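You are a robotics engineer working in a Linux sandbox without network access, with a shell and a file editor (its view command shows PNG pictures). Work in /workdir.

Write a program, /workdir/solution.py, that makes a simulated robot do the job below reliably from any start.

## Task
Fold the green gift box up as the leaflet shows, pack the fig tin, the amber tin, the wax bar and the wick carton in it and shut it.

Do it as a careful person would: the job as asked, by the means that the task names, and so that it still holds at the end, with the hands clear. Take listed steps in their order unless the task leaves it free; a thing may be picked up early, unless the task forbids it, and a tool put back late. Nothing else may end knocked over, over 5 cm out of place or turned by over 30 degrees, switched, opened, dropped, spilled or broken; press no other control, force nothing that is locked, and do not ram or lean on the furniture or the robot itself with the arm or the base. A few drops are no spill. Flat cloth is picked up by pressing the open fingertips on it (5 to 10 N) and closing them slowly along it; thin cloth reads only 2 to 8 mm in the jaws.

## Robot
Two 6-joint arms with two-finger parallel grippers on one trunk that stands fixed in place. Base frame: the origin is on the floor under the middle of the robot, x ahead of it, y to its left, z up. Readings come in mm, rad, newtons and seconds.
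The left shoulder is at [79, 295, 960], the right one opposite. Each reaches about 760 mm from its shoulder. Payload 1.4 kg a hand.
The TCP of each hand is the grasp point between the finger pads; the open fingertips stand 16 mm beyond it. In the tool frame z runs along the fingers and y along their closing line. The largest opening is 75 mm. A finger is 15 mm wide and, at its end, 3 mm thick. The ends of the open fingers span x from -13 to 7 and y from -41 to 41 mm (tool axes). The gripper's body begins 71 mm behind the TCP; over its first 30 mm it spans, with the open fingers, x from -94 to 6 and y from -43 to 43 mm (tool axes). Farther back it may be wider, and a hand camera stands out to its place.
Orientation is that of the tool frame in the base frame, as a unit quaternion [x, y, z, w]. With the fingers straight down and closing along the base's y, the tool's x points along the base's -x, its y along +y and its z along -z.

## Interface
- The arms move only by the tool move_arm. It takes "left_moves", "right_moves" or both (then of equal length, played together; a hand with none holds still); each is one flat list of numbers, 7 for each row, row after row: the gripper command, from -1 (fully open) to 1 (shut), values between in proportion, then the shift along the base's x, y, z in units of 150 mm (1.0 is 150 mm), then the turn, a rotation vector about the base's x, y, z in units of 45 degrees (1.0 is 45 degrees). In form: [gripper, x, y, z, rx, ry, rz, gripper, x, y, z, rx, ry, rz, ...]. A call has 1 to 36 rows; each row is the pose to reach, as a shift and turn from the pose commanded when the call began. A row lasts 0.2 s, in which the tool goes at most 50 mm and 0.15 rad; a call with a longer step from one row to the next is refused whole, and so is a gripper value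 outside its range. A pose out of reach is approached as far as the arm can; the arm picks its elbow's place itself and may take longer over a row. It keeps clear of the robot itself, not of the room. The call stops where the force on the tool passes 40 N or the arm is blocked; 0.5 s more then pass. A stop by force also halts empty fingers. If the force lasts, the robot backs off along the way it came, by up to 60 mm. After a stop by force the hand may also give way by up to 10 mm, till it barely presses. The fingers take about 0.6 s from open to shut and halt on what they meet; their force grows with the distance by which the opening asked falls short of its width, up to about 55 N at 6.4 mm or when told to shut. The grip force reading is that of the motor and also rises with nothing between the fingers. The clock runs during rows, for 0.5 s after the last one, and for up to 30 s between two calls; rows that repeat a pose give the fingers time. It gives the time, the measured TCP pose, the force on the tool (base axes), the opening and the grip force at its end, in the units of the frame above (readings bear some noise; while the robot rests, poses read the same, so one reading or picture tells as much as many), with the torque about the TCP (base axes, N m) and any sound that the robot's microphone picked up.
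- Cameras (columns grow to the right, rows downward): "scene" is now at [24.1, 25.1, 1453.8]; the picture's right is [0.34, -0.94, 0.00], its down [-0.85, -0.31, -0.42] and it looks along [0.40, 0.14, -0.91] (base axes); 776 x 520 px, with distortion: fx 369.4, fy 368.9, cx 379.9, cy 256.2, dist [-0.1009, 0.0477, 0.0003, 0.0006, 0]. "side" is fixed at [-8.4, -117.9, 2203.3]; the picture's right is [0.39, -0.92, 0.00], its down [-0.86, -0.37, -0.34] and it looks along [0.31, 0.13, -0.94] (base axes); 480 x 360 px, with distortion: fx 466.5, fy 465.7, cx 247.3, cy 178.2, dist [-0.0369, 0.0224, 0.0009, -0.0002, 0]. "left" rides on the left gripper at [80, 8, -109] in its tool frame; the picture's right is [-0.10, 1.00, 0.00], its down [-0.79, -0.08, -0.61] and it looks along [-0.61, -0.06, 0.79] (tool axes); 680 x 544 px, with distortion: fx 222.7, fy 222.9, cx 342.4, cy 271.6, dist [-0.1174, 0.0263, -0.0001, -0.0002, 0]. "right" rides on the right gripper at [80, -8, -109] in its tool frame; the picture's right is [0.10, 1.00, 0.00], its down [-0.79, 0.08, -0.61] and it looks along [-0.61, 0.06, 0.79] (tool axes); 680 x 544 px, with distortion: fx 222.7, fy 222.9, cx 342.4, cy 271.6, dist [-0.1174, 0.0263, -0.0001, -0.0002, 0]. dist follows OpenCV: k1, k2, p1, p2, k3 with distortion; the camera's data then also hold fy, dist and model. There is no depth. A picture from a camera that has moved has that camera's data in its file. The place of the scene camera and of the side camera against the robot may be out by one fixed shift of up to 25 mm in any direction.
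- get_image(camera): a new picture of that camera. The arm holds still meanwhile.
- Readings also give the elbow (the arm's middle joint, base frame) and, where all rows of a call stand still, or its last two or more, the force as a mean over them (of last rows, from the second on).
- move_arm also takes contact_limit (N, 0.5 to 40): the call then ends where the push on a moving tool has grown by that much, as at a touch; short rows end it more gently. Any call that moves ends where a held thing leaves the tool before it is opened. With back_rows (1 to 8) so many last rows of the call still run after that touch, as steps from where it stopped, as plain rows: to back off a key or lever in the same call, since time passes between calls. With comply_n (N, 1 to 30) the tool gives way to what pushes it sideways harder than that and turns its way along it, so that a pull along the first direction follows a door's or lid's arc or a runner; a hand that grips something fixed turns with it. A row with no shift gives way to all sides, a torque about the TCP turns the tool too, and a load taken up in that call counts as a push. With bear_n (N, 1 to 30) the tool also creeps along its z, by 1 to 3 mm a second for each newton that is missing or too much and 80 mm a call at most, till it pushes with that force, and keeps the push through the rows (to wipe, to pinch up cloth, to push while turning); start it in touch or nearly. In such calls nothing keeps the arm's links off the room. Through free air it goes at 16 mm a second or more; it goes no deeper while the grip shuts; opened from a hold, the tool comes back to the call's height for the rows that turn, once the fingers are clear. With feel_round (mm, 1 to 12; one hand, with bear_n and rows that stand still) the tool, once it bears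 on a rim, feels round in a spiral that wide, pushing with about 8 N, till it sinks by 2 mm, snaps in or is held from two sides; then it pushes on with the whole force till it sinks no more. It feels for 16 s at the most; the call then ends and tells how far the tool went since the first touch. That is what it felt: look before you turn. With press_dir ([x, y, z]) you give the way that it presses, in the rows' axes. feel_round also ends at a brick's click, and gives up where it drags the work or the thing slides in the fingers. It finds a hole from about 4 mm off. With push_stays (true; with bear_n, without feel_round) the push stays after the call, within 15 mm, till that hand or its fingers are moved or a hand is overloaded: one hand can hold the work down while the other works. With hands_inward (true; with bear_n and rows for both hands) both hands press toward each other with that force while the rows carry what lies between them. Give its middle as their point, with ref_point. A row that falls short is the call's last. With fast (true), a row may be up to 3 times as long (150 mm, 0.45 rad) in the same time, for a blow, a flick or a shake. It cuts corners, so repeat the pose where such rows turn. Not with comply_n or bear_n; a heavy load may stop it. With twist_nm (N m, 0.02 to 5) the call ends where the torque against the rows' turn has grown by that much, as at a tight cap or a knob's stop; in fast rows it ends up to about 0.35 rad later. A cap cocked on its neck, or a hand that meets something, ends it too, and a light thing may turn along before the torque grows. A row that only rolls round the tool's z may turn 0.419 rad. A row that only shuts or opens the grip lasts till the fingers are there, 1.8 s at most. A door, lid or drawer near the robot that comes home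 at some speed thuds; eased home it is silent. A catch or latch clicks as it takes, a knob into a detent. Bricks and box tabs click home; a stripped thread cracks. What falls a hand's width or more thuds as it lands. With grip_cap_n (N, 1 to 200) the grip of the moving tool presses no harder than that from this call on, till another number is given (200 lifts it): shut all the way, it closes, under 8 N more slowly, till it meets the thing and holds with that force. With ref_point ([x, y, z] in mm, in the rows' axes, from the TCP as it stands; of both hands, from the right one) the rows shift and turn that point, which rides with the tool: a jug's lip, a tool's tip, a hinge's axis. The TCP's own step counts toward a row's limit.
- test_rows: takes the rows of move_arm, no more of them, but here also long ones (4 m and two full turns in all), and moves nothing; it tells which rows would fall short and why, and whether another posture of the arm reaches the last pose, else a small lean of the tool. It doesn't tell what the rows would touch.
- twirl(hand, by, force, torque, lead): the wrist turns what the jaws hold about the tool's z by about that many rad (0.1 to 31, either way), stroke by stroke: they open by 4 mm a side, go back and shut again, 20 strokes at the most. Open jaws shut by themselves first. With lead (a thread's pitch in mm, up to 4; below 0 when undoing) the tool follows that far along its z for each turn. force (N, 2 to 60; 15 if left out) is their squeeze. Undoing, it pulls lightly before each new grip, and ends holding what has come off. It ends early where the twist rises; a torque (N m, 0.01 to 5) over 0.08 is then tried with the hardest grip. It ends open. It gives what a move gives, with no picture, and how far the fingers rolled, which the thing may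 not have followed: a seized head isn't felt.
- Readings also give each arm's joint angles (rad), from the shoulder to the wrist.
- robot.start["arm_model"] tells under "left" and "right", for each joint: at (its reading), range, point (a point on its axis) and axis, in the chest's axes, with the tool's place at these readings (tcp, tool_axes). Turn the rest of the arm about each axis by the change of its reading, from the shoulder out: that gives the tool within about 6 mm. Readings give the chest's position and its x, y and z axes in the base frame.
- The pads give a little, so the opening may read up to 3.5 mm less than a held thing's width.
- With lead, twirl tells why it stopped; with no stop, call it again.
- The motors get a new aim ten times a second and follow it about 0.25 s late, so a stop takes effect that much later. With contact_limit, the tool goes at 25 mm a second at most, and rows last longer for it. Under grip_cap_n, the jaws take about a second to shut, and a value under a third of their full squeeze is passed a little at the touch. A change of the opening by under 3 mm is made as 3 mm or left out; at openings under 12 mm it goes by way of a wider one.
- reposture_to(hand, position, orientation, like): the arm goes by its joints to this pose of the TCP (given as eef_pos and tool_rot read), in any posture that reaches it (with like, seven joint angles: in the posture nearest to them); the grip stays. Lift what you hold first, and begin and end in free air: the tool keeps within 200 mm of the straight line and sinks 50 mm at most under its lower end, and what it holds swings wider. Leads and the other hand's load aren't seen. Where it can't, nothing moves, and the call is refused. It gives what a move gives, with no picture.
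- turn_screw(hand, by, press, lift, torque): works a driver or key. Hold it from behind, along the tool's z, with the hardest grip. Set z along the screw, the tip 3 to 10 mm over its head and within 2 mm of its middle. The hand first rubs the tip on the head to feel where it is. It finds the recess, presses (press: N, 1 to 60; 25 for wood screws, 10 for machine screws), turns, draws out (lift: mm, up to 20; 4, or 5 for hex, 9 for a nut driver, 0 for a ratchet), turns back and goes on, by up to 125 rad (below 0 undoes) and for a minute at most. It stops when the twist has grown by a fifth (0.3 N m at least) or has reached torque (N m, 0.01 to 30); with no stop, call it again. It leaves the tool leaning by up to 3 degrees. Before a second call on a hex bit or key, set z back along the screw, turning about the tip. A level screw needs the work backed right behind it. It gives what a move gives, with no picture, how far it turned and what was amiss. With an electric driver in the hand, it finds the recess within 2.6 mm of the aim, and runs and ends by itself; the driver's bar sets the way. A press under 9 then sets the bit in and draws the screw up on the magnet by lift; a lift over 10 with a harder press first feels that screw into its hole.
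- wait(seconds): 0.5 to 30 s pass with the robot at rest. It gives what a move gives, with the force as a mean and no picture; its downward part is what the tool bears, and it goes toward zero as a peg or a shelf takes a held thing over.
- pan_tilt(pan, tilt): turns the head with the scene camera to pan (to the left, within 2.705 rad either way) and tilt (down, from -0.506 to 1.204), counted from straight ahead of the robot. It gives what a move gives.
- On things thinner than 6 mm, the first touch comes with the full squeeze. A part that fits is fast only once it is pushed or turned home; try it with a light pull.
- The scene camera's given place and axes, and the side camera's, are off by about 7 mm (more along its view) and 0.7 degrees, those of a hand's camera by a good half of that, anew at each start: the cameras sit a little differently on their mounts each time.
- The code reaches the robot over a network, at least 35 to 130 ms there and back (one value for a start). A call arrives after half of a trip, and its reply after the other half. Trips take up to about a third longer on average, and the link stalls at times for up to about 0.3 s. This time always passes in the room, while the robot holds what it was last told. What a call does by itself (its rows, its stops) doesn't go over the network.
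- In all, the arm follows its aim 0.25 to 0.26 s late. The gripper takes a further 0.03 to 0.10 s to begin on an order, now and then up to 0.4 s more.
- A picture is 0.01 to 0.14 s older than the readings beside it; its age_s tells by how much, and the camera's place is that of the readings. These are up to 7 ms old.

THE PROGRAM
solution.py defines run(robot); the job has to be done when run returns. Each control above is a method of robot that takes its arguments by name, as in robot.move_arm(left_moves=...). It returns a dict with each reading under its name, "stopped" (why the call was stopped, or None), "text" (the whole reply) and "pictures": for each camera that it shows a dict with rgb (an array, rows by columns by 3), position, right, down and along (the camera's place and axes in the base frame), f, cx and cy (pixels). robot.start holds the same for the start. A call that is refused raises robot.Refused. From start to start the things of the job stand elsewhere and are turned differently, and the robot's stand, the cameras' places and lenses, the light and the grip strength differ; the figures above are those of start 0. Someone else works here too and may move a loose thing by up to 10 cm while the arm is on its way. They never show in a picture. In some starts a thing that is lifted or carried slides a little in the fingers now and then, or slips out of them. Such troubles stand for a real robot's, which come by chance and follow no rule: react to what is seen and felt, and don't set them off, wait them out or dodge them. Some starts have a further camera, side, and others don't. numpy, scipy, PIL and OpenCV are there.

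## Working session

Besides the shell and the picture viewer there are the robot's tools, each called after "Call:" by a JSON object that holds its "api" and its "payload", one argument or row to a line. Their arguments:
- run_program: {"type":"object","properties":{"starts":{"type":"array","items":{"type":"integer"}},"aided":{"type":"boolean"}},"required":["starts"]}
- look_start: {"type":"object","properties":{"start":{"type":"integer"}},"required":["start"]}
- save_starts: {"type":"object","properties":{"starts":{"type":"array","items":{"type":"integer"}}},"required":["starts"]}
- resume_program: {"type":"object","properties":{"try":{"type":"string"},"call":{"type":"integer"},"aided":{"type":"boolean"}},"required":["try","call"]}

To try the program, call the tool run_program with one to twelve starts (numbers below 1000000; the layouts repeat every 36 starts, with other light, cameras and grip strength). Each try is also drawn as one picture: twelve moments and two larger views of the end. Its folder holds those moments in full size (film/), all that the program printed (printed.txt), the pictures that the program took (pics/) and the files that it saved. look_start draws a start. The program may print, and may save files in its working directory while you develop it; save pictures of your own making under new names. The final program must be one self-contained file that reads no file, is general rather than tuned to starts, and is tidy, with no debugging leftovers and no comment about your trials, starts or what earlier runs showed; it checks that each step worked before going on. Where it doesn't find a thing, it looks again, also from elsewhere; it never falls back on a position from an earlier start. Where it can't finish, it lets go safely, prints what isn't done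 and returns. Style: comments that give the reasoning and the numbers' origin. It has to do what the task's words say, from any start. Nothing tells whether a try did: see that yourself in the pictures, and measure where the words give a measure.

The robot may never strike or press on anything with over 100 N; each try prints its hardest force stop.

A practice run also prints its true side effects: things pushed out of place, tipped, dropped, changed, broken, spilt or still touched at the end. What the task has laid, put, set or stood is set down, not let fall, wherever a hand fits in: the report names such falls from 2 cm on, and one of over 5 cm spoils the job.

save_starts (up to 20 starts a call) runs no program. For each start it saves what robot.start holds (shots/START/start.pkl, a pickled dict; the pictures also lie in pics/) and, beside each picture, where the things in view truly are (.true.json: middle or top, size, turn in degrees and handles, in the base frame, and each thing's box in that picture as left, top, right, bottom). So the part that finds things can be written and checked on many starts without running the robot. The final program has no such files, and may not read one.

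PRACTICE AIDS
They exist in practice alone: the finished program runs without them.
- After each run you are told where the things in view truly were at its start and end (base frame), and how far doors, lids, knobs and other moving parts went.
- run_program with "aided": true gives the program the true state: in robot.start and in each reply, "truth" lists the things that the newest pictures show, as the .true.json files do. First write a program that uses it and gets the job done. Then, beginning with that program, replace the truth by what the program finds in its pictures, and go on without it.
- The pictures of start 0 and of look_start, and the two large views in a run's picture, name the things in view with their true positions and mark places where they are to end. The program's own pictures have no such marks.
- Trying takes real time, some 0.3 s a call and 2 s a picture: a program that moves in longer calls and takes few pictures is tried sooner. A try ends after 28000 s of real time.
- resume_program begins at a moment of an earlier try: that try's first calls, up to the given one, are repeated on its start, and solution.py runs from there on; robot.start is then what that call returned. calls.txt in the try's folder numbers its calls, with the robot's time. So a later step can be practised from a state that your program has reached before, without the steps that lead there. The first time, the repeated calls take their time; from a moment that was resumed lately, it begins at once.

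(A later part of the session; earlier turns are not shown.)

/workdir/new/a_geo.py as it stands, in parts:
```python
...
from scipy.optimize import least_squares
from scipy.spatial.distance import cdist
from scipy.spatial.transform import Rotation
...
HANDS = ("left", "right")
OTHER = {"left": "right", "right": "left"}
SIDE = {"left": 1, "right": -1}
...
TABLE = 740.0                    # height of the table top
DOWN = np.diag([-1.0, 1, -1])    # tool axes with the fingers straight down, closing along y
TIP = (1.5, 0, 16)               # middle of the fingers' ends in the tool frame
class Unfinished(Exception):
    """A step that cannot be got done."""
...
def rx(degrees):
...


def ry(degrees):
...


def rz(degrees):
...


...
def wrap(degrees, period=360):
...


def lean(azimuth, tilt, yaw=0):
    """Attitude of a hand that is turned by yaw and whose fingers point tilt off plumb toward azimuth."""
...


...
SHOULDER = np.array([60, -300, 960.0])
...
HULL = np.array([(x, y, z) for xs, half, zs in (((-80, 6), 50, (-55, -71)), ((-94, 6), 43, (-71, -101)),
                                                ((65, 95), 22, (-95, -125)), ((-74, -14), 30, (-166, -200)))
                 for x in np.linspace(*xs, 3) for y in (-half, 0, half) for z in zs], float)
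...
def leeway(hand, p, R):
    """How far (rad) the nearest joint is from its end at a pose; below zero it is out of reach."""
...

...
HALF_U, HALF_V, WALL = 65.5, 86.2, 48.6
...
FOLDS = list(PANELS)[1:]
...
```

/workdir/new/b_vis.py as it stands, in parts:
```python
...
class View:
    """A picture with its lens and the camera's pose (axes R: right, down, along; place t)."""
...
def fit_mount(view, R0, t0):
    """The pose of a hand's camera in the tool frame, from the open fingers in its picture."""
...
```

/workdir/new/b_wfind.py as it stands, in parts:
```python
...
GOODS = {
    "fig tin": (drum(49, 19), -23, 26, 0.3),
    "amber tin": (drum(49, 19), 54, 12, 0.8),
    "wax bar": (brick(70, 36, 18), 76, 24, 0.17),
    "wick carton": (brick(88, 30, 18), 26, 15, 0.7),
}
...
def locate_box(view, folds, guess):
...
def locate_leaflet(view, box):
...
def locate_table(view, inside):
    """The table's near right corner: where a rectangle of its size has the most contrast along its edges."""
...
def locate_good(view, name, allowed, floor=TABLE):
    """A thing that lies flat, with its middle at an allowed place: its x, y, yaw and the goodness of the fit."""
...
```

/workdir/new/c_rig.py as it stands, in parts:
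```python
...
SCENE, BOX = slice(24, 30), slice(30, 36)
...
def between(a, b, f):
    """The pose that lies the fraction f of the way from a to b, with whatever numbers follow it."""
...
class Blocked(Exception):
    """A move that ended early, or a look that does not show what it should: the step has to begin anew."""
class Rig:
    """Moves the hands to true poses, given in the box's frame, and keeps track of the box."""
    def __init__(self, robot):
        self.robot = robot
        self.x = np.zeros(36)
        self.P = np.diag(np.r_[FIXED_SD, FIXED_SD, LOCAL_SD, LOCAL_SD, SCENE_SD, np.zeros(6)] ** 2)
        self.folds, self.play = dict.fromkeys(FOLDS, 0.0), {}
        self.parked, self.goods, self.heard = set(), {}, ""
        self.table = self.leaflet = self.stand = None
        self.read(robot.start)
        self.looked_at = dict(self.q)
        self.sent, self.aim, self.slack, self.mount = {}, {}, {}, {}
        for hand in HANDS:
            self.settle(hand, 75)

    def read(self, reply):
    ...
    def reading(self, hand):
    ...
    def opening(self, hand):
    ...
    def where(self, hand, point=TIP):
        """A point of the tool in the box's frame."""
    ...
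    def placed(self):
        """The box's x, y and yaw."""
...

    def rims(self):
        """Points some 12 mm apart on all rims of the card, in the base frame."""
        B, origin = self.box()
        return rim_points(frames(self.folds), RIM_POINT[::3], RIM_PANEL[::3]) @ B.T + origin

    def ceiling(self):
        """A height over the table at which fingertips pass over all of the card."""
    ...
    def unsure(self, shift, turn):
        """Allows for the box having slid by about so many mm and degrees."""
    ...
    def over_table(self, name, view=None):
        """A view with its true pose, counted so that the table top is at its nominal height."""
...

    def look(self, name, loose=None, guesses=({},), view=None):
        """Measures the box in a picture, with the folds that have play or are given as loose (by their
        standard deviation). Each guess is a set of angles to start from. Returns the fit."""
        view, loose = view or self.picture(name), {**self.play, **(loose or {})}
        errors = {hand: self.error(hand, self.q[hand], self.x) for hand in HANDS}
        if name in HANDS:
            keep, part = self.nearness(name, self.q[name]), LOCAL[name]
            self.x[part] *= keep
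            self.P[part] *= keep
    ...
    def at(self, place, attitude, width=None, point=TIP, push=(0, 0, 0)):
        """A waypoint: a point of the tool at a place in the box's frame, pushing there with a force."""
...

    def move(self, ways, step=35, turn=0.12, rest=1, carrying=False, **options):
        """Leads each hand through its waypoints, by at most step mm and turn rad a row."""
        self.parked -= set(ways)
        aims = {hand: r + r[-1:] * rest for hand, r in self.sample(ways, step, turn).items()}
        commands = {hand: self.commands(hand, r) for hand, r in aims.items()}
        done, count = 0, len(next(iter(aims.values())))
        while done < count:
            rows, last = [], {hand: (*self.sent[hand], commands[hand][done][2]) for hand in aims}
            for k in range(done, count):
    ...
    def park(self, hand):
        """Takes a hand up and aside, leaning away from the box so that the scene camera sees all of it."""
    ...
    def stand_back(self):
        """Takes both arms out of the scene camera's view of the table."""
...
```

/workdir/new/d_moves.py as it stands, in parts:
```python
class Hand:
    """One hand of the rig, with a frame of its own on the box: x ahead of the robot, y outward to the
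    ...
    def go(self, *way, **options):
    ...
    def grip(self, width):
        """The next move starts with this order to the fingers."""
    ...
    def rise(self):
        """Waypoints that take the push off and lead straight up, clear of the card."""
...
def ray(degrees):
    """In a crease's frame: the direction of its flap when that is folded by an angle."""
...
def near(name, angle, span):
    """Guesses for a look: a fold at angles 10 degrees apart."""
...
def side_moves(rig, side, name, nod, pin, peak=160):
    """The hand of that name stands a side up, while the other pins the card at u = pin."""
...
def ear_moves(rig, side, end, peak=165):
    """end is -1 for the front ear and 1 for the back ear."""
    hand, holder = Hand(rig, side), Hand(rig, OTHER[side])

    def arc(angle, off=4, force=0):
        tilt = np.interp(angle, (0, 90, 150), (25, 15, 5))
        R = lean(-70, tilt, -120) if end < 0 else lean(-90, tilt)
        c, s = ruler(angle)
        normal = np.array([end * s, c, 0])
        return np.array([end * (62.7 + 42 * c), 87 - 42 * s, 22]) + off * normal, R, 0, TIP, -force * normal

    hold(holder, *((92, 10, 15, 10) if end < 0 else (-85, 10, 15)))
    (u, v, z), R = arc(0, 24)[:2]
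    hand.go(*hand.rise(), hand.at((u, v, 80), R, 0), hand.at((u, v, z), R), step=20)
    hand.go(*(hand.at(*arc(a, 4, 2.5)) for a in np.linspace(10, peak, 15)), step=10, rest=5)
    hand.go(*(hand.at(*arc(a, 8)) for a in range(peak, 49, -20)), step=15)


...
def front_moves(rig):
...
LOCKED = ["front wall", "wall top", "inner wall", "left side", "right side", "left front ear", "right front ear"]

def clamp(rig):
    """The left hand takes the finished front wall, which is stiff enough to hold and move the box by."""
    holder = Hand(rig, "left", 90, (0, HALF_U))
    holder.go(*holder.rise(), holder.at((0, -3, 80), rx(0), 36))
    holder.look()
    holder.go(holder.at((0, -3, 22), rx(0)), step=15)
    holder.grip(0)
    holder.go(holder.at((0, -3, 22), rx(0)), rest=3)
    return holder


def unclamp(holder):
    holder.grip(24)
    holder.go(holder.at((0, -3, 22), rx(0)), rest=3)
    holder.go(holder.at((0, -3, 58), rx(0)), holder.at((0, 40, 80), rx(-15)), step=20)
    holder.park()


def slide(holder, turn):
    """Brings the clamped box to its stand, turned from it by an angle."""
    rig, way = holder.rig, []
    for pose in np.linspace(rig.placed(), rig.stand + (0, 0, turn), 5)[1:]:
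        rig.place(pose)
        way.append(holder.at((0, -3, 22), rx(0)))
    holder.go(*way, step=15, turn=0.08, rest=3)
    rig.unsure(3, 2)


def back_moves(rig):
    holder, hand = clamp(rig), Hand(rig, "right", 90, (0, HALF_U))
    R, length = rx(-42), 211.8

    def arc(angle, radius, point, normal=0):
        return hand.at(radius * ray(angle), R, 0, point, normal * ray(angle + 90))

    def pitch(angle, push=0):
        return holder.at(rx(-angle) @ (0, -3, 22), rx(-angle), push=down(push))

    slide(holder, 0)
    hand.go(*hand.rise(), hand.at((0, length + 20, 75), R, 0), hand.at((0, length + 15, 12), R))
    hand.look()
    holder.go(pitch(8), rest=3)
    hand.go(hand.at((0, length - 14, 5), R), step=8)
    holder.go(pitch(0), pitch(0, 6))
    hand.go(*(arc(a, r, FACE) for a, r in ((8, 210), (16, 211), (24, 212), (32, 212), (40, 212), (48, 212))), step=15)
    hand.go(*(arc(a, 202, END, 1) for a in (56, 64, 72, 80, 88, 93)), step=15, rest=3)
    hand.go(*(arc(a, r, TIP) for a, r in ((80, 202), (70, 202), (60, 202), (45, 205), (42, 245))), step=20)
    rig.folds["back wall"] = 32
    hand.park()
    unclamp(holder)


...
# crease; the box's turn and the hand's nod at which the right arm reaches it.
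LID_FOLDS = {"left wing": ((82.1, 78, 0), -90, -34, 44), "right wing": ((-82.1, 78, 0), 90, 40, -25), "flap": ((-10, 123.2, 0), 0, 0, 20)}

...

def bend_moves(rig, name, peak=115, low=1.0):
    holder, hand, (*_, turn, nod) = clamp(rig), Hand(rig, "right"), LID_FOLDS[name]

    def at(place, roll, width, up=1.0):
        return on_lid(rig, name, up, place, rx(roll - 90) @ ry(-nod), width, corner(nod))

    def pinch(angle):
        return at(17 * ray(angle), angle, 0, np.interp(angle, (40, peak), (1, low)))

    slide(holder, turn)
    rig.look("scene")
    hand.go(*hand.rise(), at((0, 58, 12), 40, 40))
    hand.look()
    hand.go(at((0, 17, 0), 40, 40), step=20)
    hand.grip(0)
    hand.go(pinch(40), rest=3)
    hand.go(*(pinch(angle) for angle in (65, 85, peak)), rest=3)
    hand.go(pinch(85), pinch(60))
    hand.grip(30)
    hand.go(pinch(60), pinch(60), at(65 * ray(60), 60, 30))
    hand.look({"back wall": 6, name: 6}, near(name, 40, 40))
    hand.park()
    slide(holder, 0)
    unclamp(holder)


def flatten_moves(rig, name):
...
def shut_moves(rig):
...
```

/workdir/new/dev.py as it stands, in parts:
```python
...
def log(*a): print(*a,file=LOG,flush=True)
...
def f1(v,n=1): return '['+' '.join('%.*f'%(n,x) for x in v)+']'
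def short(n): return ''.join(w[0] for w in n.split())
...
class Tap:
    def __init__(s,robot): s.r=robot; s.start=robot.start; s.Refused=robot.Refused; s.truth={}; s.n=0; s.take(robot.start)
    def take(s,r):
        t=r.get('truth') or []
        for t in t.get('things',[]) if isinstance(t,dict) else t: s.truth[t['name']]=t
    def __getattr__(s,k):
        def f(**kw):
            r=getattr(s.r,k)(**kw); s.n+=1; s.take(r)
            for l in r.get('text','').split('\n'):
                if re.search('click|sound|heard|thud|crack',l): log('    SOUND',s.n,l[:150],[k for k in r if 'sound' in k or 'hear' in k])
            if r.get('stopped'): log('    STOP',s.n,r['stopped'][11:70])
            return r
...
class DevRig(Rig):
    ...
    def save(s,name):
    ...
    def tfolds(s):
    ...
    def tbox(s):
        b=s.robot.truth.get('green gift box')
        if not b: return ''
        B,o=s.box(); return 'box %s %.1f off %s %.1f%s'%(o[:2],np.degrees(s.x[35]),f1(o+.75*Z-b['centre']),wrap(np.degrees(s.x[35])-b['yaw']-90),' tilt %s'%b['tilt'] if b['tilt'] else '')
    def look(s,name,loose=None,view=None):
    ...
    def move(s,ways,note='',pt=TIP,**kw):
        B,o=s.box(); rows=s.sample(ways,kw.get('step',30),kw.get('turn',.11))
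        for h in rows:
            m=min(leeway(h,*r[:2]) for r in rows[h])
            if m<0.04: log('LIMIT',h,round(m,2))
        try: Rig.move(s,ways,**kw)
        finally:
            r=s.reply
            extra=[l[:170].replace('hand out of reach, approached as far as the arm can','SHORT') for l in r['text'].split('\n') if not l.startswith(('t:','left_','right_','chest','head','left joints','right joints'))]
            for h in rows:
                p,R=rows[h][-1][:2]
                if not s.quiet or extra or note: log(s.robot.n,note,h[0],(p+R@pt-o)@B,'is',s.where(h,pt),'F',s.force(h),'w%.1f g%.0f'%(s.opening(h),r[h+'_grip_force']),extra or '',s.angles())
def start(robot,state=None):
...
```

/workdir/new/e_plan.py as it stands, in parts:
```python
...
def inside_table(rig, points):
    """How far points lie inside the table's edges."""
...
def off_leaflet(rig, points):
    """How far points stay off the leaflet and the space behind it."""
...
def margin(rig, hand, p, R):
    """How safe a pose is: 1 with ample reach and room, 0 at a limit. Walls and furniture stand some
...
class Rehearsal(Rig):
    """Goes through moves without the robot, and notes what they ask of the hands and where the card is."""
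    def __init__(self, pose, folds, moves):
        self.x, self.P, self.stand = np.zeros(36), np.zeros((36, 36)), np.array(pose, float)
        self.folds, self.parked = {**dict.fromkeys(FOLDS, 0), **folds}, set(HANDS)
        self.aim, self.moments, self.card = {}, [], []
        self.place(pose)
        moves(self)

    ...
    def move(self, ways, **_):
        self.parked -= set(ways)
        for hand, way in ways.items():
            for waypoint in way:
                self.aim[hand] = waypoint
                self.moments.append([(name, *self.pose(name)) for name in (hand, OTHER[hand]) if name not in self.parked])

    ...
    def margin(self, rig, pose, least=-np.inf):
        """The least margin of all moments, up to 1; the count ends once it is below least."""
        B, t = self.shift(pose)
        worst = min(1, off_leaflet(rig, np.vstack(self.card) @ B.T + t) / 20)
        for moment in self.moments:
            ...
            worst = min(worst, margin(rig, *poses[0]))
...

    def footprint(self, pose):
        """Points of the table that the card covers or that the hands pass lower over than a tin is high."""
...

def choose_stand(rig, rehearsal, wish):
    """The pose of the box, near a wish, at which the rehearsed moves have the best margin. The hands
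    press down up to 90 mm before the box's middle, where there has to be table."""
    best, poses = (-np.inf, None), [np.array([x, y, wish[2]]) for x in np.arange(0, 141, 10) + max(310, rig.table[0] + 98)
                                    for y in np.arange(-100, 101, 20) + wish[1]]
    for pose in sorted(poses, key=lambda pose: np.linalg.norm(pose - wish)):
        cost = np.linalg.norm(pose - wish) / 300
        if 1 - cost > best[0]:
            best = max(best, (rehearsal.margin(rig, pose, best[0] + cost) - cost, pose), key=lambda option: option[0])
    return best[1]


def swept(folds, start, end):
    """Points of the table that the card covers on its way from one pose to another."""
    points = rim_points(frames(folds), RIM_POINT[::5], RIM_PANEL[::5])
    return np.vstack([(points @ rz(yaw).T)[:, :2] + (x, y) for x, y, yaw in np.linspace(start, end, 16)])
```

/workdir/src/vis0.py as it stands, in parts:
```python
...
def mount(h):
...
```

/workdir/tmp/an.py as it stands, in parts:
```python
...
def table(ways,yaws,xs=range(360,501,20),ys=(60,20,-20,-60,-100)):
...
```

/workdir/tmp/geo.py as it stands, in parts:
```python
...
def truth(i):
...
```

```bash
cd /workdir; python - <<'E'
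p='/workdir/new/d_moves.py'; s=open(p).read()
a=s.index('def clamp(rig)'); b=s.index('def back_moves')
s=s[:a]+'''def clamp(rig):
    """The left hand takes the finished front wall, which is stiff enough to hold the box by, and
    slides the box to its stand."""
    holder = Hand(rig, "left", 90, (0, HALF_U))
    if not rig.clamped:
        holder.go(*holder.rise(), holder.at((0, -3, 80), rx(0), 36))
        holder.look()
        holder.go(holder.at((0, -3, 22), rx(0)), step=15)
        holder.grip(0)
        holder.go(holder.at((0, -3, 22), rx(0)), rest=3)
        rig.clamped = True
    if not rig.at_stand(6, 2):
        way = []
        for pose in np.linspace(rig.placed(), rig.stand, 5)[1:]:
            rig.place(pose)
            way.append(holder.at((0, -3, 22), rx(0)))
        holder.go(*way, step=15, turn=0.08, rest=3)
        rig.unsure(3, 2)
        rig.look("scene")
    return holder


def unclamp(rig):
    if rig.clamped:
        holder, rig.clamped = Hand(rig, "left", 90, (0, HALF_U)), False
        holder.grip(24)
        holder.go(holder.at((0, -3, 22), rx(0)), rest=3)
        holder.go(holder.at((0, -3, 58), rx(0)), holder.at((0, 40, 80), rx(-15)), step=20)
        holder.park()
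        rig.unsure(2, 1)


'''+s[b:]
s=s.replace('''    slide(holder, 0)
    hand.go(*hand.rise(), hand.at((0, length + 20''','''    hand.go(*hand.rise(), hand.at((0, length + 20''')
s=s.replace('''    rig.folds["back wall"] = 32
    hand.park()
    unclamp(holder)
''','''    rig.folds["back wall"] = 32
''')
s=s.replace('''    holder, hand, (*_, turn, nod) = clamp(rig), Hand(rig, "right"), LID_FOLDS[name]
''','''    hand, nod = Hand(rig, "right"), LID_FOLDS[name][3]
    peak, low = (108, 0.4) if name == "flap" else (115, 1)
''').replace('def bend_moves(rig, name, peak=115, low=1.0):','def bend_moves(rig, name):')
s=s.replace('''    slide(holder, turn)
    rig.look("scene")
''','''    clamp(rig)
''')
s=s.replace('''near(name, 40, 40))
    hand.park()
    slide(holder, 0)
    unclamp(holder)
''','''near(name, 40, 40))
''')
s=s.replace("-90, -34, 44)","-90, -122, 44)").replace("90, 40, -25)","90, -48, -25)").replace("0), 0, 0, 20)","0), 0, -88, 20)")
s=s.replace("(-85, 10, 15)","(-62, 10, 15)")
open(p,'w').write(s)

p='/workdir/new/c_rig.py'; s=open(p).read()
s=s.replace('self.parked, self.goods, self.heard = set(), {}, ""','self.parked, self.clamped, self.goods, self.heard = set(), False, {}, ""')
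s=s.replace('''    def rims(self''','''    def at_stand(self, shift, turn):
        off = self.placed() - self.stand
        return np.hypot(*off[:2]) < shift and abs(off[2]) < turn

    def rims(self''')
open(p,'w').write(s)

p='/workdir/new/e_plan.py'; s=open(p).read()
s=s.replace('self.aim, self.moments, self.card = {}, [], []','self.aim, self.clamped, self.moments, self.card, self.pressed = {}, False, [], [], [self.stand * (1, 1, 0)]')
s=s.replace('''                self.aim[hand] = waypoint
''','''                self.aim[hand] = p, R, _, wrench = waypoint
                self.pressed += [p + R @ TIP] * int(wrench[2] < -5.5)
''')
s=s.replace('''off_leaflet(rig, np.vstack(self.card) @ B.T + t) / 20)''','''off_leaflet(rig, np.vstack(self.card) @ B.T + t) / 20, inside_table(rig, self.pressed @ B.T + t).min() / 8)''')
a=s.index('def choose_stand'); b=s.index('def swept')
s=s[:a]+'''def choose_stand(rig, rehearsal, wish):
    """The pose of the box at which the rehearsed moves have the best margin, less a price for its
    distance from a wish."""
    poses = np.array(list(product(range(320, 451, 10), range(-100, 121, 20), rehearsal.stand[2] + np.array([-8, 0, 8]))))
    prices = np.linalg.norm((poses - wish) / (300, 300, 40), axis=1)
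    best = -np.inf, wish
    for price, pose in zip(np.sort(prices), poses[prices.argsort()]):
        if 1 - price > best[0]:
            best = max(best, (rehearsal.margin(rig, pose, best[0] + price) - price, pose), key=lambda option: option[0])
    return best[1]


'''+s[b:]
open(p,'w').write(s)
E
cat > new/f_steps.py <<'E'
def haul(rig):
    """Slides the box to its stand, held by a standing side; a wide turn takes several holds."""
    for _ in range(7):
        if rig.at_stand(12, 4):
            return

        def grasp(side, roll, nod, f, depth, width=None, lift=0):
            angle, (x, y, yaw) = rig.folds[side + " side"], rig.placed() + f * (rig.stand - rig.placed())
            tip, M = (WALL - depth) * ray(angle) + (0, HALF_V, lift), np.diag([1, SIDE[side], 1])
            R = rz(yaw) @ M @ rx(angle - 90) @ M @ rz(roll) @ ry(-nod) @ DOWN
            return (x, y, rig.box()[1][2]) + rz(yaw) @ M @ tip - R @ TIP, R, width, np.zeros(6)

        steps, options = np.linspace(0, 1, 13), []
        for name, side, roll, nod in product(HANDS, HANDS, (0, 180), (0, 15, 30)):
            if rig.folds[side + " side"] > 60:
                margins = np.minimum.accumulate([min(margin(rig, name, *grasp(side, roll, nod, f, depth)[:2]) for depth in (28, -30)) for f in steps])
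                n = (margins > 0.7).sum()
                options.append((n, min(margins[n - 1], 3) - nod / 30, name, (side, roll, nod)))
        n, _, name, how = max(options)
        if n < 2:
            break
        hand, steps = Hand(rig, name), steps[:n]
        rig.park(OTHER[name])
        hand.go(*hand.rise(), grasp(*how, 0, -30, 40))
        hand.look()
        hand.go(grasp(*how, 0, 28), step=15)
        hand.grip(0)
        hand.go(grasp(*how, 0, 28), rest=3)
        hand.go(*(grasp(*how, f, 28, lift=3) for f in steps), grasp(*how, steps[-1], 28), step=20, turn=0.08)
        rig.place(rig.placed() + steps[-1] * (rig.stand - rig.placed()))
        rig.unsure(5, 3)
        hand.grip(40)
        hand.go(grasp(*how, 0, 28), grasp(*how, 0, 28), grasp(*how, 0, -30), step=15)
        hand.look()
        hand.park()
    raise Unfinished("the box could not be moved to where the hands can work on it")


# ---------------------------------------------------------------- the goods

# Places in the box (u, v), in the order of packing, and the hand that packs each. They leave 18 mm to
# the sides for the fingers and the wings, and 11 mm to the front wall for the flap.
SEATS = {"fig tin": (-23, -42, "right"), "amber tin": (30, -42, "right"), "wax bar": (3, 49, "left"), "wick carton": (3, 6.5, "left")}
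GRIP_HEIGHT, PACK_NOD = 7, 20


def across(name):
    return np.ptp(GOODS[name][0][:, 1])


def top_rim(name, pose):
    """Points round the top of a thing that lies at a pose."""
    top = GOODS[name][0][GOODS[name][0][:, 2] > 0]
    if len(top) == 4:
        top = np.vstack([np.linspace(top[i], top[j], 8) for i, j in ((0, 1), (1, 3), (3, 2), (2, 0))])
    return top * (1, 1, 2) @ rz(pose[2]).T + (*pose[:2], TABLE)


def over(rig, place, z, yaw, nod, width=None):
    """A waypoint with the fingertips z over a place of the table; the hand faces and leans toward yaw."""
    R = rz(yaw) @ ry(-nod) @ DOWN
    return np.array([*place[:2], rig.box()[1][2] + z]) - R @ TIP, R, width, np.zeros(6)


def seat(rig, name):
    """The pose of a thing in the box; its yaw is also the way that the hand faces as it puts it there."""
    (u, v, hand), (B, origin) = SEATS[name], rig.box()
    return np.array([*(origin + B @ (u, v, 0))[:2], rig.placed()[2] + 180 * (hand == "right")])


def seat_moves(rig):
    for name, (*_, hand) in SEATS.items():
        pose = seat(rig, name)
        rig.move({hand: [over(rig, pose, z, pose[2], PACK_NOD) for z in (75, GRIP_HEIGHT)]})
        rig.park(hand)


def obstacles(rig, name):
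    """Points on the standing card and on the other goods."""
    rims = rig.rims()
    return np.vstack([rims[rims[:, 2] > TABLE + 6], *(top_rim(other, pose) for other, pose in rig.goods.items() if other != name),
                      (0, 0, 0)])


def shortfall(points, others, gap):
    """How much higher points would have to be to clear all others that lie within a gap of them in plan."""
    return ((others[:, 2] + 6 - points[:, 2:]) * (cdist(points[:, :2], others[:, :2]) < gap)).max()


def grip_margin(rig, name, hand, place, yaw, nod, others):
    """How safely a hand can come down round a thing at a place."""
    p, R = over(rig, place, GRIP_HEIGHT, yaw, nod)[:2]
    fingers = np.array([(x, side * (across(name) / 2 + 13), z) for side in (-1, 1) for x, z in ((2, 16), (-8, 6), (-25, -15), (2, -15))])
    if shortfall(p + HULL @ R.T, others, 28) > 0 or shortfall(p + fingers @ R.T, others, 10) > 0:
        return -1
    return min(1.5, margin(rig, hand, p, R), margin(rig, hand, p + 60 * Z, R))


def grips(rig, name, hand, pose, nods):
    """The ways (margin, yaw, nod) to take a thing that lies at a pose, best first."""
    others = obstacles(rig, name)
    yaws = range(-180, 180, 20) if "tin" in name else (pose[2], pose[2] + 180)
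    return sorted(((grip_margin(rig, name, hand, pose, yaw, nod, others) - abs(nod - PACK_NOD) / 100 - abs(wrap(yaw)) / 2000, yaw, nod)
                   for yaw in yaws for nod in nods), reverse=True)


def sight(rig, name, view, least=0.8):
    pose, goodness = locate_good(view, name, lambda place: inside_table(rig, place) > 0)
    if goodness > least:
        rig.goods[name] = pose
    return goodness > least


def find_goods(rig, names):
    """Looks for things from ever more places, till each has been seen in full."""
    missing, views = set(names), []

    def search(camera):
        if missing:
            views.append(rig.over_table(camera))
            missing.difference_update([name for name in missing if sight(rig, name, views[-1])])

    for camera in ("scene", *HANDS):
        search(camera)
    if missing:
        unclamp(rig)
        rig.stand_back()
        for camera in ("scene", *HANDS):
            search(camera)
    for hand, (x, y, yaw) in product(HANDS, ((300, 260, -60), (300, 100, 0), (400, 260, -30), (330, 100, 70))):
        waypoint = over(rig, (x, SIDE[hand] * y), 190, SIDE[hand] * yaw, 0, 75)
        if missing and margin(rig, hand, *waypoint[:2]) > 0.5:
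            rig.park(OTHER[hand])
            rig.move({hand: [waypoint]})
            search(hand)
    for name in missing:
        if not any(sight(rig, name, view, least) for least in (0.72, 0.6) for view in views):
            raise Unfinished(f"the {name} is not to be seen")


def fetch(rig, name, hand, yaw, nod):
    """Takes hold of a thing after a last look from close by. Returns its yaw against the hand's."""
    before, arm = rig.goods[name], Hand(rig, hand)
    rig.park(OTHER[hand])
    arm.go(*arm.rise(), over(rig, before, rig.ceiling(), yaw, nod, across(name) + 22), over(rig, before, 55, yaw, nod), grip_cap_n=200)
    if not sight(rig, name, rig.over_table(hand), 0.72) or np.linalg.norm((rig.goods[name] - before)[:2]) > 25:
        raise Blocked(f"the {name} is not where it was")
    pose = rig.goods[name]
    yaw += 0 if "tin" in name else wrap(pose[2] - yaw, 180)
    arm.go(over(rig, pose, 32, yaw, nod), over(rig, pose, GRIP_HEIGHT, yaw, nod), step=12)
    arm.grip(0)
    # 12 N hold all four things and leave no dent in the wax or the carton.
    arm.go(over(rig, pose, GRIP_HEIGHT, yaw, nod), rest=5, grip_cap_n=12)
    if abs(rig.opening(hand) - across(name) + 1) > 4:
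        raise Blocked(f"the {name} is not between the fingers")
    return yaw


def carry(rig, name, hand, start, end, nod, lowest, detours=()):
    """Carries a held thing from one pose to over another, on the way that is the lowest."""
    others, options = obstacles(rig, name), []
    for detour in ([], *([d] for d in detours)):
        corners = [start, *([*d[:2], end[2]] for d in detour), end]
        way = [over(rig, pose, 0, pose[2], nod) for pose in corners]
        poses = [between(a[:2], b[:2], f) for a, b in zip(way, way[1:]) for f in np.linspace(0, 1, 15)]
        load = (GOODS[name][0] + (0, 0, 9 - GRIP_HEIGHT)) @ ry(-nod) @ DOWN + TIP
        z = max(lowest, *(shortfall(p + np.vstack([HULL, load]) @ R.T, others, 28) + 8 for p, R in poses))
        options.append((z + 5 * len(detour) + 200 * (min(margin(rig, hand, p + z * Z, R) for p, R, *_ in way) < 0.2), z, corners))
    _, z, corners = min(options, key=lambda option: option[0])
    rig.move({hand: [over(rig, pose, z, pose[2], nod) for pose in corners]}, step=25, carrying=True)


def set_down(rig, name, hand, pose, nod, opening):
    arm = Hand(rig, hand)
    arm.go(over(rig, pose, 30, pose[2], nod), step=15, rest=0, carrying=True)
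    arm.go(over(rig, pose, GRIP_HEIGHT - 1, pose[2], nod), step=8, carrying=True)
    arm.grip(rig.opening(hand) + opening)
    arm.go(over(rig, pose, GRIP_HEIGHT, pose[2], nod), rest=3, grip_cap_n=200)
    arm.go(over(rig, pose, 70, pose[2], nod), step=15)
    rig.goods[name] = pose


def clearance(name, pose, zone):
    return cdist(np.vstack([top_rim(name, pose)[:, :2], pose[:2]]), zone).min()


def plan_aside(rig, name, now, later):
    """The hand, its grip and the pose for a thing that has to leave a zone, and if it can also a later one."""
    hand, start, others = SEATS[name][2], rig.goods[name], obstacles(rig, name)
    ways = grips(rig, name, hand, start, (-30, -15, 0, 10, 20, 30, 40))
    spots = PLAN[::5, ::5, :2].reshape(-1, 2)
    spots = spots[inside_table(rig, spots) > 38]
    gaps = [cKDTree(zone).query(spots)[0] - across(name) / 2 for zone in (now, later, others[:, :2])]
    worth = np.minimum(gaps[0], 30) / 15 + np.minimum(gaps[1], 30) / 20 - np.linalg.norm(spots - start[:2], axis=1) / 1000
    best = -np.inf, None
    for k in np.argsort(-worth):
        if worth[k] + 1.5 < best[0]:
            break
        if gaps[0][k] > 5 and gaps[2][k] > 28 and np.linalg.norm(spots[k] - SHOULDER[:2] * (1, -SIDE[hand])) < 650:
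            for yaw in range(-135, 136, 30):
                pose = np.array([*spots[k], yaw])
                if grip_margin(rig, name, hand, pose, yaw, PACK_NOD, others) > 0.3:
                    spare = min(clearance(name, pose, now), 30) / 15 + min(clearance(name, pose, later), 30) / 20 \
                        - np.linalg.norm(pose[:2] - start[:2]) / 1000
                    for value, *grip in {way[2]: way for way in ways[::-1] if way[0] > 0}.values():
                        value = spare + 1.5 * min(1, value, *(grip_margin(rig, name, hand, pose, yaw, nod, others) for nod in {grip[1], PACK_NOD}))
                        best = max(best, (value, (hand, *grip, pose)), key=lambda option: option[0])
    if best[1] is None:
        raise Unfinished(f"there is no place to put the {name} out of the way")
    return best[1]


def put_aside(rig, name, now, later):
    hand, yaw, nod, pose = plan_aside(rig, name, now, later)
    yaw = fetch(rig, name, hand, yaw, nod)
    carry(rig, name, hand, [*rig.goods[name][:2], yaw], pose, nod, 25)
    set_down(rig, name, hand, pose, nod, 16)


def in_box(rig, name):
    B, origin = rig.box()
    return (np.abs((top_rim(name, rig.goods[name]) - origin) @ B)[:, :2] < (HALF_U + 4, HALF_V + 4)).all()


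def pack_one(rig, name):
    hand, (B, origin) = SEATS[name][2], rig.box()
    value, yaw, nod = grips(rig, name, hand, rig.goods[name], [PACK_NOD])[0]
    if value < 0.1:
        return put_aside(rig, name, rig.rims()[:, :2], rig.rims()[:, :2])
    yaw = fetch(rig, name, hand, yaw, nod)
    carry(rig, name, hand, [*rig.goods[name][:2], yaw], seat(rig, name), nod, 70, [origin + B @ (u, v, 0) for u in (0, 60) for v in (-150, 150)])
    rig.look(hand)
    set_down(rig, name, hand, seat(rig, name), nod, 6)
    sight(rig, name, rig.over_table(hand))


# ---------------------------------------------------------------- the job

def let_go(rig):
    """Opens the fingers a little and takes both hands away."""
    for hand in HANDS:
        if hand not in rig.parked:
            arm = Hand(rig, hand)
            arm.grip(min(75, rig.opening(hand) + 20))
            arm.go(arm.rise()[0], rest=3, grip_cap_n=200)
            arm.park()
    rig.clamped = False


def inspect(rig, guesses=({},)):
    """Measures the box with the hands away; if it is not where it was, it is searched on the whole table."""
    rig.park("right")
    if not rig.clamped:
        rig.park("left")
    rig.unsure(3, 2)
    loose = {fold: 6 for guess in guesses for fold in guess}
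    try:
        if rig.look("scene", loose, guesses):
            return
    except Blocked:
        pass
    unclamp(rig)
    rig.stand_back()
    view = rig.over_table("scene")
    pose = locate_box(view, rig.folds, rig.placed())[0]
    rig.place((*pose[:2], wrap(pose[2] + 90) - 90))
    rig.unsure(8, 2)
    try:
        rig.look("scene", loose, guesses, view)
    except Blocked:
        raise Unfinished("the box is not in any state that is known")


def attempt(rig, what, step, check, tries=4):
    """Does a step till its check, which looks for itself, is content."""
    for count in range(tries):
        try:
            step(count)
        except Blocked as why:
            print(f"{what}: {why}")
            let_go(rig)
        if check():
            return
    raise Unfinished(f"could not {what}")


def fold_step(rig, fold, step, least):
    """A step that leaves a fold at an angle of at least so many degrees."""
    def check():
        rig.play[fold] = 2
        inspect(rig, near(fold, 60, 60))
        return rig.folds[fold] > least

    attempt(rig, f"fold the {fold}", step, check)


def make_room(rig, now, later):
    """Puts aside the goods that lie in a zone of the table."""
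    def away(name):
        return clearance(name, rig.goods[name], now) > 4

    def check(name):
        if not sight(rig, name, rig.over_table(SEATS[name][2])):
            find_goods(rig, [name])
        return away(name)

    for _ in GOODS:
        names = [name for name in GOODS if not away(name)]
        if names:
            name = max(names, key=lambda name: grips(rig, name, SEATS[name][2], rig.goods[name], (0, 20))[0][0])
            attempt(rig, f"put the {name} aside", lambda _: put_aside(rig, name, now, later), lambda: check(name))


def survey(rig):
    """Finds the blank, the table and the leaflet, and calibrates both arms on the blank."""
    for hand in HANDS:
        view, (p, R) = View(rig.robot.start["pictures"][hand]), rig.reading(hand)
        rig.mount[hand] = fit_mount(view, R.T @ view.R, (view.t - p) @ R)[:2]
    rig.stand_back()
    rig.read(rig.robot.pan_tilt(pan=0.0, tilt=1.05))
    view = rig.over_table("scene")
    pose = locate_box(view, {}, (400, 0))[0]
    rig.place((*pose[:2], wrap(pose[2] + 90) - 90))
    rig.unsure(20, 2)
    rig.P[BOX, BOX][2, 2] = 9
    rig.look("scene", view=view)

    def find_site():
        rig.leaflet = locate_leaflet(rig.over_table("scene", view), rig.placed())[0]
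        rig.table = locate_table(view, [rig.placed()[:2], rig.leaflet[:2]])

    find_site()
    for name in HANDS:
        hand = Hand(rig, name, -rig.placed()[2])
        for place, R in (((0, 100, 130), lean(0, 0)), ((-100, 80, 60), lean(-70, 25, -100)),
                         ((60, 100, 70), lean(-90, 30, 30)), ((-20, 40, 50), lean(90, 15))):
            options = (hand.at(np.add(place, (dx, dy, 0)), R) for dx, dy in sorted(product(range(-160, 121, 40), (-80, -40, 0, 40, 80)), key=np.linalg.norm))
            waypoint = next((option for option in options if margin(rig, name, *option[:2]) > 1), None)
            if waypoint:
                hand.go(waypoint)
                hand.look()
        hand.park()
    find_site()
    find_goods(rig, [name for name in GOODS if not sight(rig, name, view)])


def plan(rig):
    """Chooses who stands the first side up where the blank lies, and a stand for the box in each later
    stage. Returns that choice, the stands, and the zone of the table that each stage needs."""
    pose, options = rig.placed(), []
    for how in product(HANDS, HANDS, (0, 15, 30), (0, -70, 70, -130, 160)):
        rehearsal = Rehearsal(pose, {}, lambda r: side_moves(r, *how))
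        options.append((rehearsal.margin(rig, pose) - how[2] / 150 - abs(how[3]) / 800, how, rehearsal))
    _, first, rehearsal = max(options, key=lambda option: option[0])
    stands, zones = {"first side": pose}, {"first side": rehearsal.footprint(pose)}

    def each(*moves):
        def do(r):
            for move, *how in moves:
                move(r, *how)
                r.parked = set(HANDS) - ({"left"} if r.clamped else set())
        return do

    # The lid needs 285 mm to swing round to the right, and the tins a strip beyond that.
    y = max(20, rig.table[1] + 365)
    second = OTHER[first[0]]
    sides = {side + " side": 90 for side in HANDS}
    ears = {fold: 90 for fold in FOLDS if "side" in fold or "ear" in fold}
    tray = {**ears, **dict.fromkeys(LOCKED, 90), "back wall": 32}
    stages = [("ears", {first[0] + " side": 90}, (385, y - 20, 0), each((side_moves, second, second, 0, 0), *((ear_moves, *how) for how in product(HANDS, (-1, 1))))),
              ("walls", ears, (380, y, -88), each((front_moves,), (back_moves,))),
              *((name, tray, (370, 0, yaw), each((bend_moves, name))) for name, (_, _, yaw, _) in LID_FOLDS.items()),
              ("lid", {**tray, **dict.fromkeys(LID_FOLDS, 60)}, (370, 20, -88),
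               each((flatten_moves, "left wing"), (flatten_moves, "right wing"), (seat_moves,), (shut_moves,)))]
    for name, folds, wish, moves in stages:
        rehearsal = Rehearsal((0, 0, wish[2]), folds, moves)
        before, pose = pose, choose_stand(rig, rehearsal, np.array(wish))
        flat = swept({**folds, "back wall": 0}, pose, pose) if name == "lid" else np.zeros((0, 2))
        stands[name], zones[name] = pose, np.vstack([rehearsal.footprint(pose), swept(folds, before, pose), flat])
        rig.margins[name] = rehearsal.margin(rig, pose)
    return first, stands, zones


def begin(rig, stage):
    """Clears the table for a stage."""
    rig.stand, now = rig.stands[stage], rig.zones.pop(stage)
    make_room(rig, now, np.vstack([now, *rig.zones.values()]))


def stage_survey(rig):
    survey(rig)
    rig.margins = {}
    rig.first, rig.stands, rig.zones = plan(rig)


def stage_sides(rig):
    begin(rig, "first side")
    first, second = rig.first[0], OTHER[rig.first[0]]
    fold_step(rig, first + " side", lambda count: side_moves(rig, *rig.first), 72)
    begin(rig, "ears")
    fold_step(rig, second + " side", lambda count: (haul(rig), side_moves(rig, second, second, 0, 0)), 72)


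def stage_ears(rig):
    for side, (end, ear) in product(HANDS, ((-1, " front ear"), (1, " back ear"))):
        fold_step(rig, side + ear, lambda count: (haul(rig), ear_moves(rig, side, end)), 65)


def stage_front(rig):
    def check():
        inspect(rig, [dict(zip(LOCKED, angles)) for angles in ((90, 90, 90), (50, 50, 60), (50, 50, 20), (50, 0, 0), (25, 5, 5), (0, 0, 0))])
        return rig.folds["front wall"] > 82 and "click" in rig.heard

    begin(rig, "walls")
    attempt(rig, "fold and lock the front wall", lambda count: (haul(rig), front_moves(rig)), check)
    rig.folds.update(dict.fromkeys(LOCKED, 90))
    rig.play = {fold: sd for fold, sd in rig.play.items() if fold not in LOCKED}


def stage_back(rig):
    rig.play["lid"] = 2
    fold_step(rig, "back wall", lambda count: back_moves(rig), 15)
    rig.play["back wall"] = 4


def stage_bend(rig):
    for name in LID_FOLDS:
        begin(rig, name)
        fold_step(rig, name, lambda count: bend_moves(rig, name), 42)


def settle_box(rig):
    if not rig.at_stand(20, 5):
        clamp(rig)
    unclamp(rig)


def stage_wings(rig):
    begin(rig, "lid")
    for name in ("left wing", "right wing"):
        attempt(rig, f"crease the {name}", lambda count: (settle_box(rig), flatten_moves(rig, name)), lambda: rig.folds[name] > 90)


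def stage_pack(rig):
    def check(name):
        if not in_box(rig, name):
            find_goods(rig, [name])
        return in_box(rig, name)

    for name in SEATS:
        attempt(rig, f"pack the {name}", lambda count: pack_one(rig, name), lambda: check(name))


def stage_shut(rig):
    open_ = {fold: rig.folds[fold] for fold in ("back wall", "lid", *LID_FOLDS)}

    def check():
        inspect(rig, [{fold: 90 for fold in open_}, *({**open_, "back wall": wall, "lid": lid} for wall in (30, 50, 70) for lid in (0, 20, 40, 60))])
        return rig.folds["back wall"] + rig.folds["lid"] > 174

    inspect(rig)
    attempt(rig, "shut the lid", lambda count: (settle_box(rig), shut_moves(rig)), check, 2)


STAGES = [stage_survey, stage_sides, stage_ears, stage_front, stage_back, stage_bend, stage_wings, stage_pack, stage_shut]

E
sed -i 's/^from scipy.spatial.distance/from scipy.spatial import cKDTree\nfrom scipy.spatial.distance/' new/a_geo.py
python - <<'E'
p='/workdir/new/e_plan.py'; s=open(p).read()
s=s.replace('''    return np.vstack([(points @ rz(yaw).T)[:, :2]''','''    points = np.vstack([points[points[:, 2] < 34], (0, 0, 0), (175, 0, 0) if not folds.get("back wall") else (0, 0, 0)])
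    return np.vstack([(points @ rz(yaw).T)[:, :2]''')
open(p,'w').write(s)
E
cat > tmp/t10.py <<'E'
exec(open('/workdir/tmp/lib.py').read())
import time
LAY=pickle.load(open('tmp/layouts.pkl','rb'))
def fake(i):
    box,lf,tb,goods=LAY[i]; r=Rehearsal((*box[:2],wrap(box[2]+90)-90),{},lambda r:0)
    if not(200<lf[0]-tb[0]<450 and 480<lf[1]-tb[1]<620):
        if tb[1]<-600 or lf[1]-tb[1]<700 and lf[1]-tb[1]>620: tb=np.array([tb[0],lf[1]-550])
        else: lf=np.array([tb[0]+360,tb[1]+550,0])
    r.table,r.leaflet,r.goods,r.margins=tb,lf,{k:np.array(v) for k,v in goods.items()},{}; return r
for i in map(int,sys.argv[1:]):
    r=fake(i); t0=time.time(); first,stands,zones=plan(r); t1=time.time()
    R=Rehearsal(r.placed(),{},lambda q:side_moves(q,*first))
    print(i,r.table,first[0][0]+first[1][0],*first[2:],'%.1f'%R.margin(r,r.placed()),*('%s%.1f'%(stands[n],r.margins[n]) for n in r.margins),'%.0fs'%(t1-t0),end=' ')
    for st in list(zones):
        now=zones.pop(st); later=np.vstack([now,*zones.values()])
        for n in GOODS:
            if clearance(n,r.goods[n],now)<4:
                try: h,yaw,nod,pose=plan_aside(r,n,now,later); r.goods[n]=pose; print('|'+st[:2],n[:2],nod,pose[:2],'%.0f/%.0f'%(clearance(n,pose,now),clearance(n,pose,later)),end='')
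                except Unfinished as e: print('|FAIL',st,n,end='')
        r.place(stands[st])
    print(' %.0fs'%(time.time()-t1),flush=True)
E
timeout 550 python tmp/t10.py 13 1 16 3 34
```

```text
13 [184 -380] ll 0 0 1.0 [380 -40 0]1.0 [380 20 -88]0.9 [370 0 -122]1.0 [360 -20 -48]1.0 [370 0 -88]1.0 [360 20 -88]1.0 2s |ea am 20 [320 -320] 51/38|wa fi 0 [240 -260] 43/40|wa wa 10 [460 240] 34/34 0s
1 [324 -276] rl 15 70 1.0 [400 60 0]1.0 [420 120 -88]0.9 [370 0 -122]1.0 [350 20 -56]1.0 [370 0 -88]1.0 [360 60 -80]-1.6 3s |fi wi 20 [460 440] 36/36|ea fi 20 [580 -220] 39/39|ea am 40 [380 -220] 30/18 0s
16 [136 -356] rr 0 0 1.0 [370 -40 0]0.2 [350 40 -88]0.9 [370 0 -122]1.0 [360 -20 -48]1.0 [370 0 -88]1.0 [340 40 -80]0.5 6s |fi am 0 [500 -300] 96/32 0s
3 [280 -512] rr 0 -70 1.0 [390 -20 -8]0.9 [380 20 -88]0.9 [370 0 -122]1.0 [360 -20 -48]1.0 [370 0 -88]1.0 [360 20 -88]1.0 2s |ea wa 0 [480 260] 39/39|ea wi 30 [560 160] 32/32|wa am -15 [520 -400] 40/40 0s
34 [168 -448] rr 0 -70 -0.7 [360 -80 8]-1.9 [320 100 -96]0.6 [350 -20 -122]1.0 [360 -20 -48]1.0 [360 -20 -88]1.0 [340 0 -80]0.7 5s |fi am 10 [320 -380] 53/53|ea wa 40 [460 280] 106/31|ea wi -15 [240 380] 204/31 0s
```

```bash
cd /workdir; python - <<'E'
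p='/workdir/new/dev.py'; s=open(p).read()
a=s.index('    def look(s'); b=s.index('    def move(s')
s=s[:a]+'''    def look(s,name,loose=None,guesses=({},),view=None):
        p0=s.where(name) if name in HANDS else 0; before=dict(s.folds); fit='RAISED'
        try:
            fit=Rig.look(s,name,loose,guesses,view); return fit
        finally:
            v,f=s.last; tf=s.tfolds()
            pickle.dump((name,s.pic,v.R,v.t,before,s.folds,tf,f and (f.correction,f.folds),s.robot.truth.get('green gift box')),open('look_%03d.pkl'%s.robot.n,'wb'))
            bad=[n for n in FOLDS if n in tf and n in s.robot.fresh and abs(s.folds[n]-tf[n])>5]
            log('   look',s.robot.n,name[0],'NONE' if fit is None else fit if fit=='RAISED' else '','%d/%d'%(f.fits.sum(),len(f.fits)) if f else '',s.where(name)-p0 if name in HANDS else '',s.tbox(),
                ' '.join('%s=%.0f(%.0f)'%(short(n),s.folds[n],tf.get(n,np.nan)) for n in {*(loose or ()),*bad}),'OFF' if bad else '')
    def picture(s,name):
        v=Rig.picture(s,name); s.pic=s.robot.n; return v
'''+s[b:]
s=s.replace('''        for t in t.get('things',[]) if isinstance(t,dict) else t: s.truth[t['name']]=t
''','''        t=t.get('things',[]) if isinstance(t,dict) else t
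        if t: s.fresh={x['name'][15:].replace('lid ','') for x in t}
        for x in t: s.truth[x['name']]=x
''').replace("s.truth={}; s.n=0;","s.truth={}; s.n=0; s.fresh=set();")
s=s.replace("return 'box %s %.1f off %s %.1f%s'%(o[:2],np.degrees(s.x[35]),f1(o+.75*Z-b['centre'])","return 'box %s %.0f off %s %.1f%s'%(o[:2],np.degrees(s.x[35]),o+.75*Z-b['centre']")
s=s.replace("log('    SOUND',s.n,l[:150],[k for k in r if 'sound' in k or 'hear' in k])","log('    SOUND',s.n,l[:150])")
s=s.replace("if not s.quiet or extra or note: log(","if extra or note or not s.quiet: log(' .',")
s+='''
import time,traceback
_attempt,_sight=attempt,sight
def attempt(rig,what,step,check,tries=4):
    def st(c):
        log('TRY',what,c,'call',rig.robot.n)
        try: step(c)
        except Blocked as e: log('BLOCKED',e); raise
    def ch():
        ok=check(); log('  =>',what,ok,'|',' '.join('%s=%.0f'%(short(n),a) for n,a in rig.tfolds().items() if abs(a)>3)); return ok
    _attempt(rig,what,st,ch,tries)
def sight(rig,name,view,least=0.8):
    pose,q=locate_good(view,name,lambda place: inside_table(rig,place)>0); t=rig.robot.truth.get(name); b=rig.robot.truth.get('green gift box')
    ok=_sight(rig,name,view,least)
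    log('   sight',rig.robot.n,name,'%.2f'%q,pose if pose is not None else '',*(('off',pose[:2]-t['centre'][:2]-(rig.box()[1]-b['centre'])[:2],'z',t['centre'][2],'tilt',t['tilt']) if t and pose is not None else ()))
    return ok
def devrun(robot,state=None,last=None,quiet=False):
    r=start(robot,state); r.quiet=quiet; names=[f.__name__[6:] for f in STAGES]; t0=time.time()
    try:
        for f in STAGES[names.index(state[1])+1 if state else 0:names.index(last)+1 if last else None]:
            f(r); r.save(f.__name__[6:])
            if f is stage_survey: log('PLAN',r.table,r.leaflet,r.first,*('%s%.1f'%(r.stands[n],r.margins[n]) for n in r.margins))
        let_go(r); log('END OK')
    except Exception as e:
        log('END',type(e).__name__,e); log(traceback.format_exc()[-900:] if not isinstance(e,Unfinished) else '')
    r.picture('scene'); b=r.robot.truth.get('green gift box')
    if b: log('FINAL',' '.join('%s=%.0f'%(short(n),a) for n,a in r.tfolds().items()),*[(np.array(t['centre'])-b['centre'])@rz(b['yaw']+90) for t in map(r.robot.truth.get,GOODS) if t],'calls',r.robot.n,'%.0fs'%(time.time()-t0))
'''
open(p,'w').write(s)
E
cat > mk.sh <<'E'
cd /workdir/new; cat a_geo.py b_vis.py b_wfind.py c_rig.py [def]_*.py dev.py ../tmp/e.py > /workdir/solution.py; cd ..; python -m py_compile solution.py
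E
cp tmp/e.py tmp/e_083.py; echo "def run(robot): devrun(robot)" > tmp/e.py; sh mk.sh; cat L; python - <<'E'
exec(open('/workdir/tmp/lib.py').read())
for h in HANDS: print(leeway(h,np.array([260,SIDE[h]*370,1000]),DOWN))
q=[]
for i in range(36):
    d=load(i)
    for h in HANDS:
        v=View(d['pictures'][h]); p,R=np.array(d[h+'_eef_pos']),Rotation.from_quat(d[h+'_tool_rot']).as_matrix(); q.append(fit_mount(v,R.T@v.R,(v.t-p)@R)[2])
print(f1(sorted(q)[:12],2))
E
```

```text
#!/bin/sh
d=$(ls -d /workdir/runs/${1}* | tail -1); cut -c1-${2:-200} $d/log.txt
0.13831354166754162
0.13831354166754162
[0.71 0.77 0.78 0.78 0.78 0.79 0.81 0.82 0.82 0.82 0.83 0.85]
```

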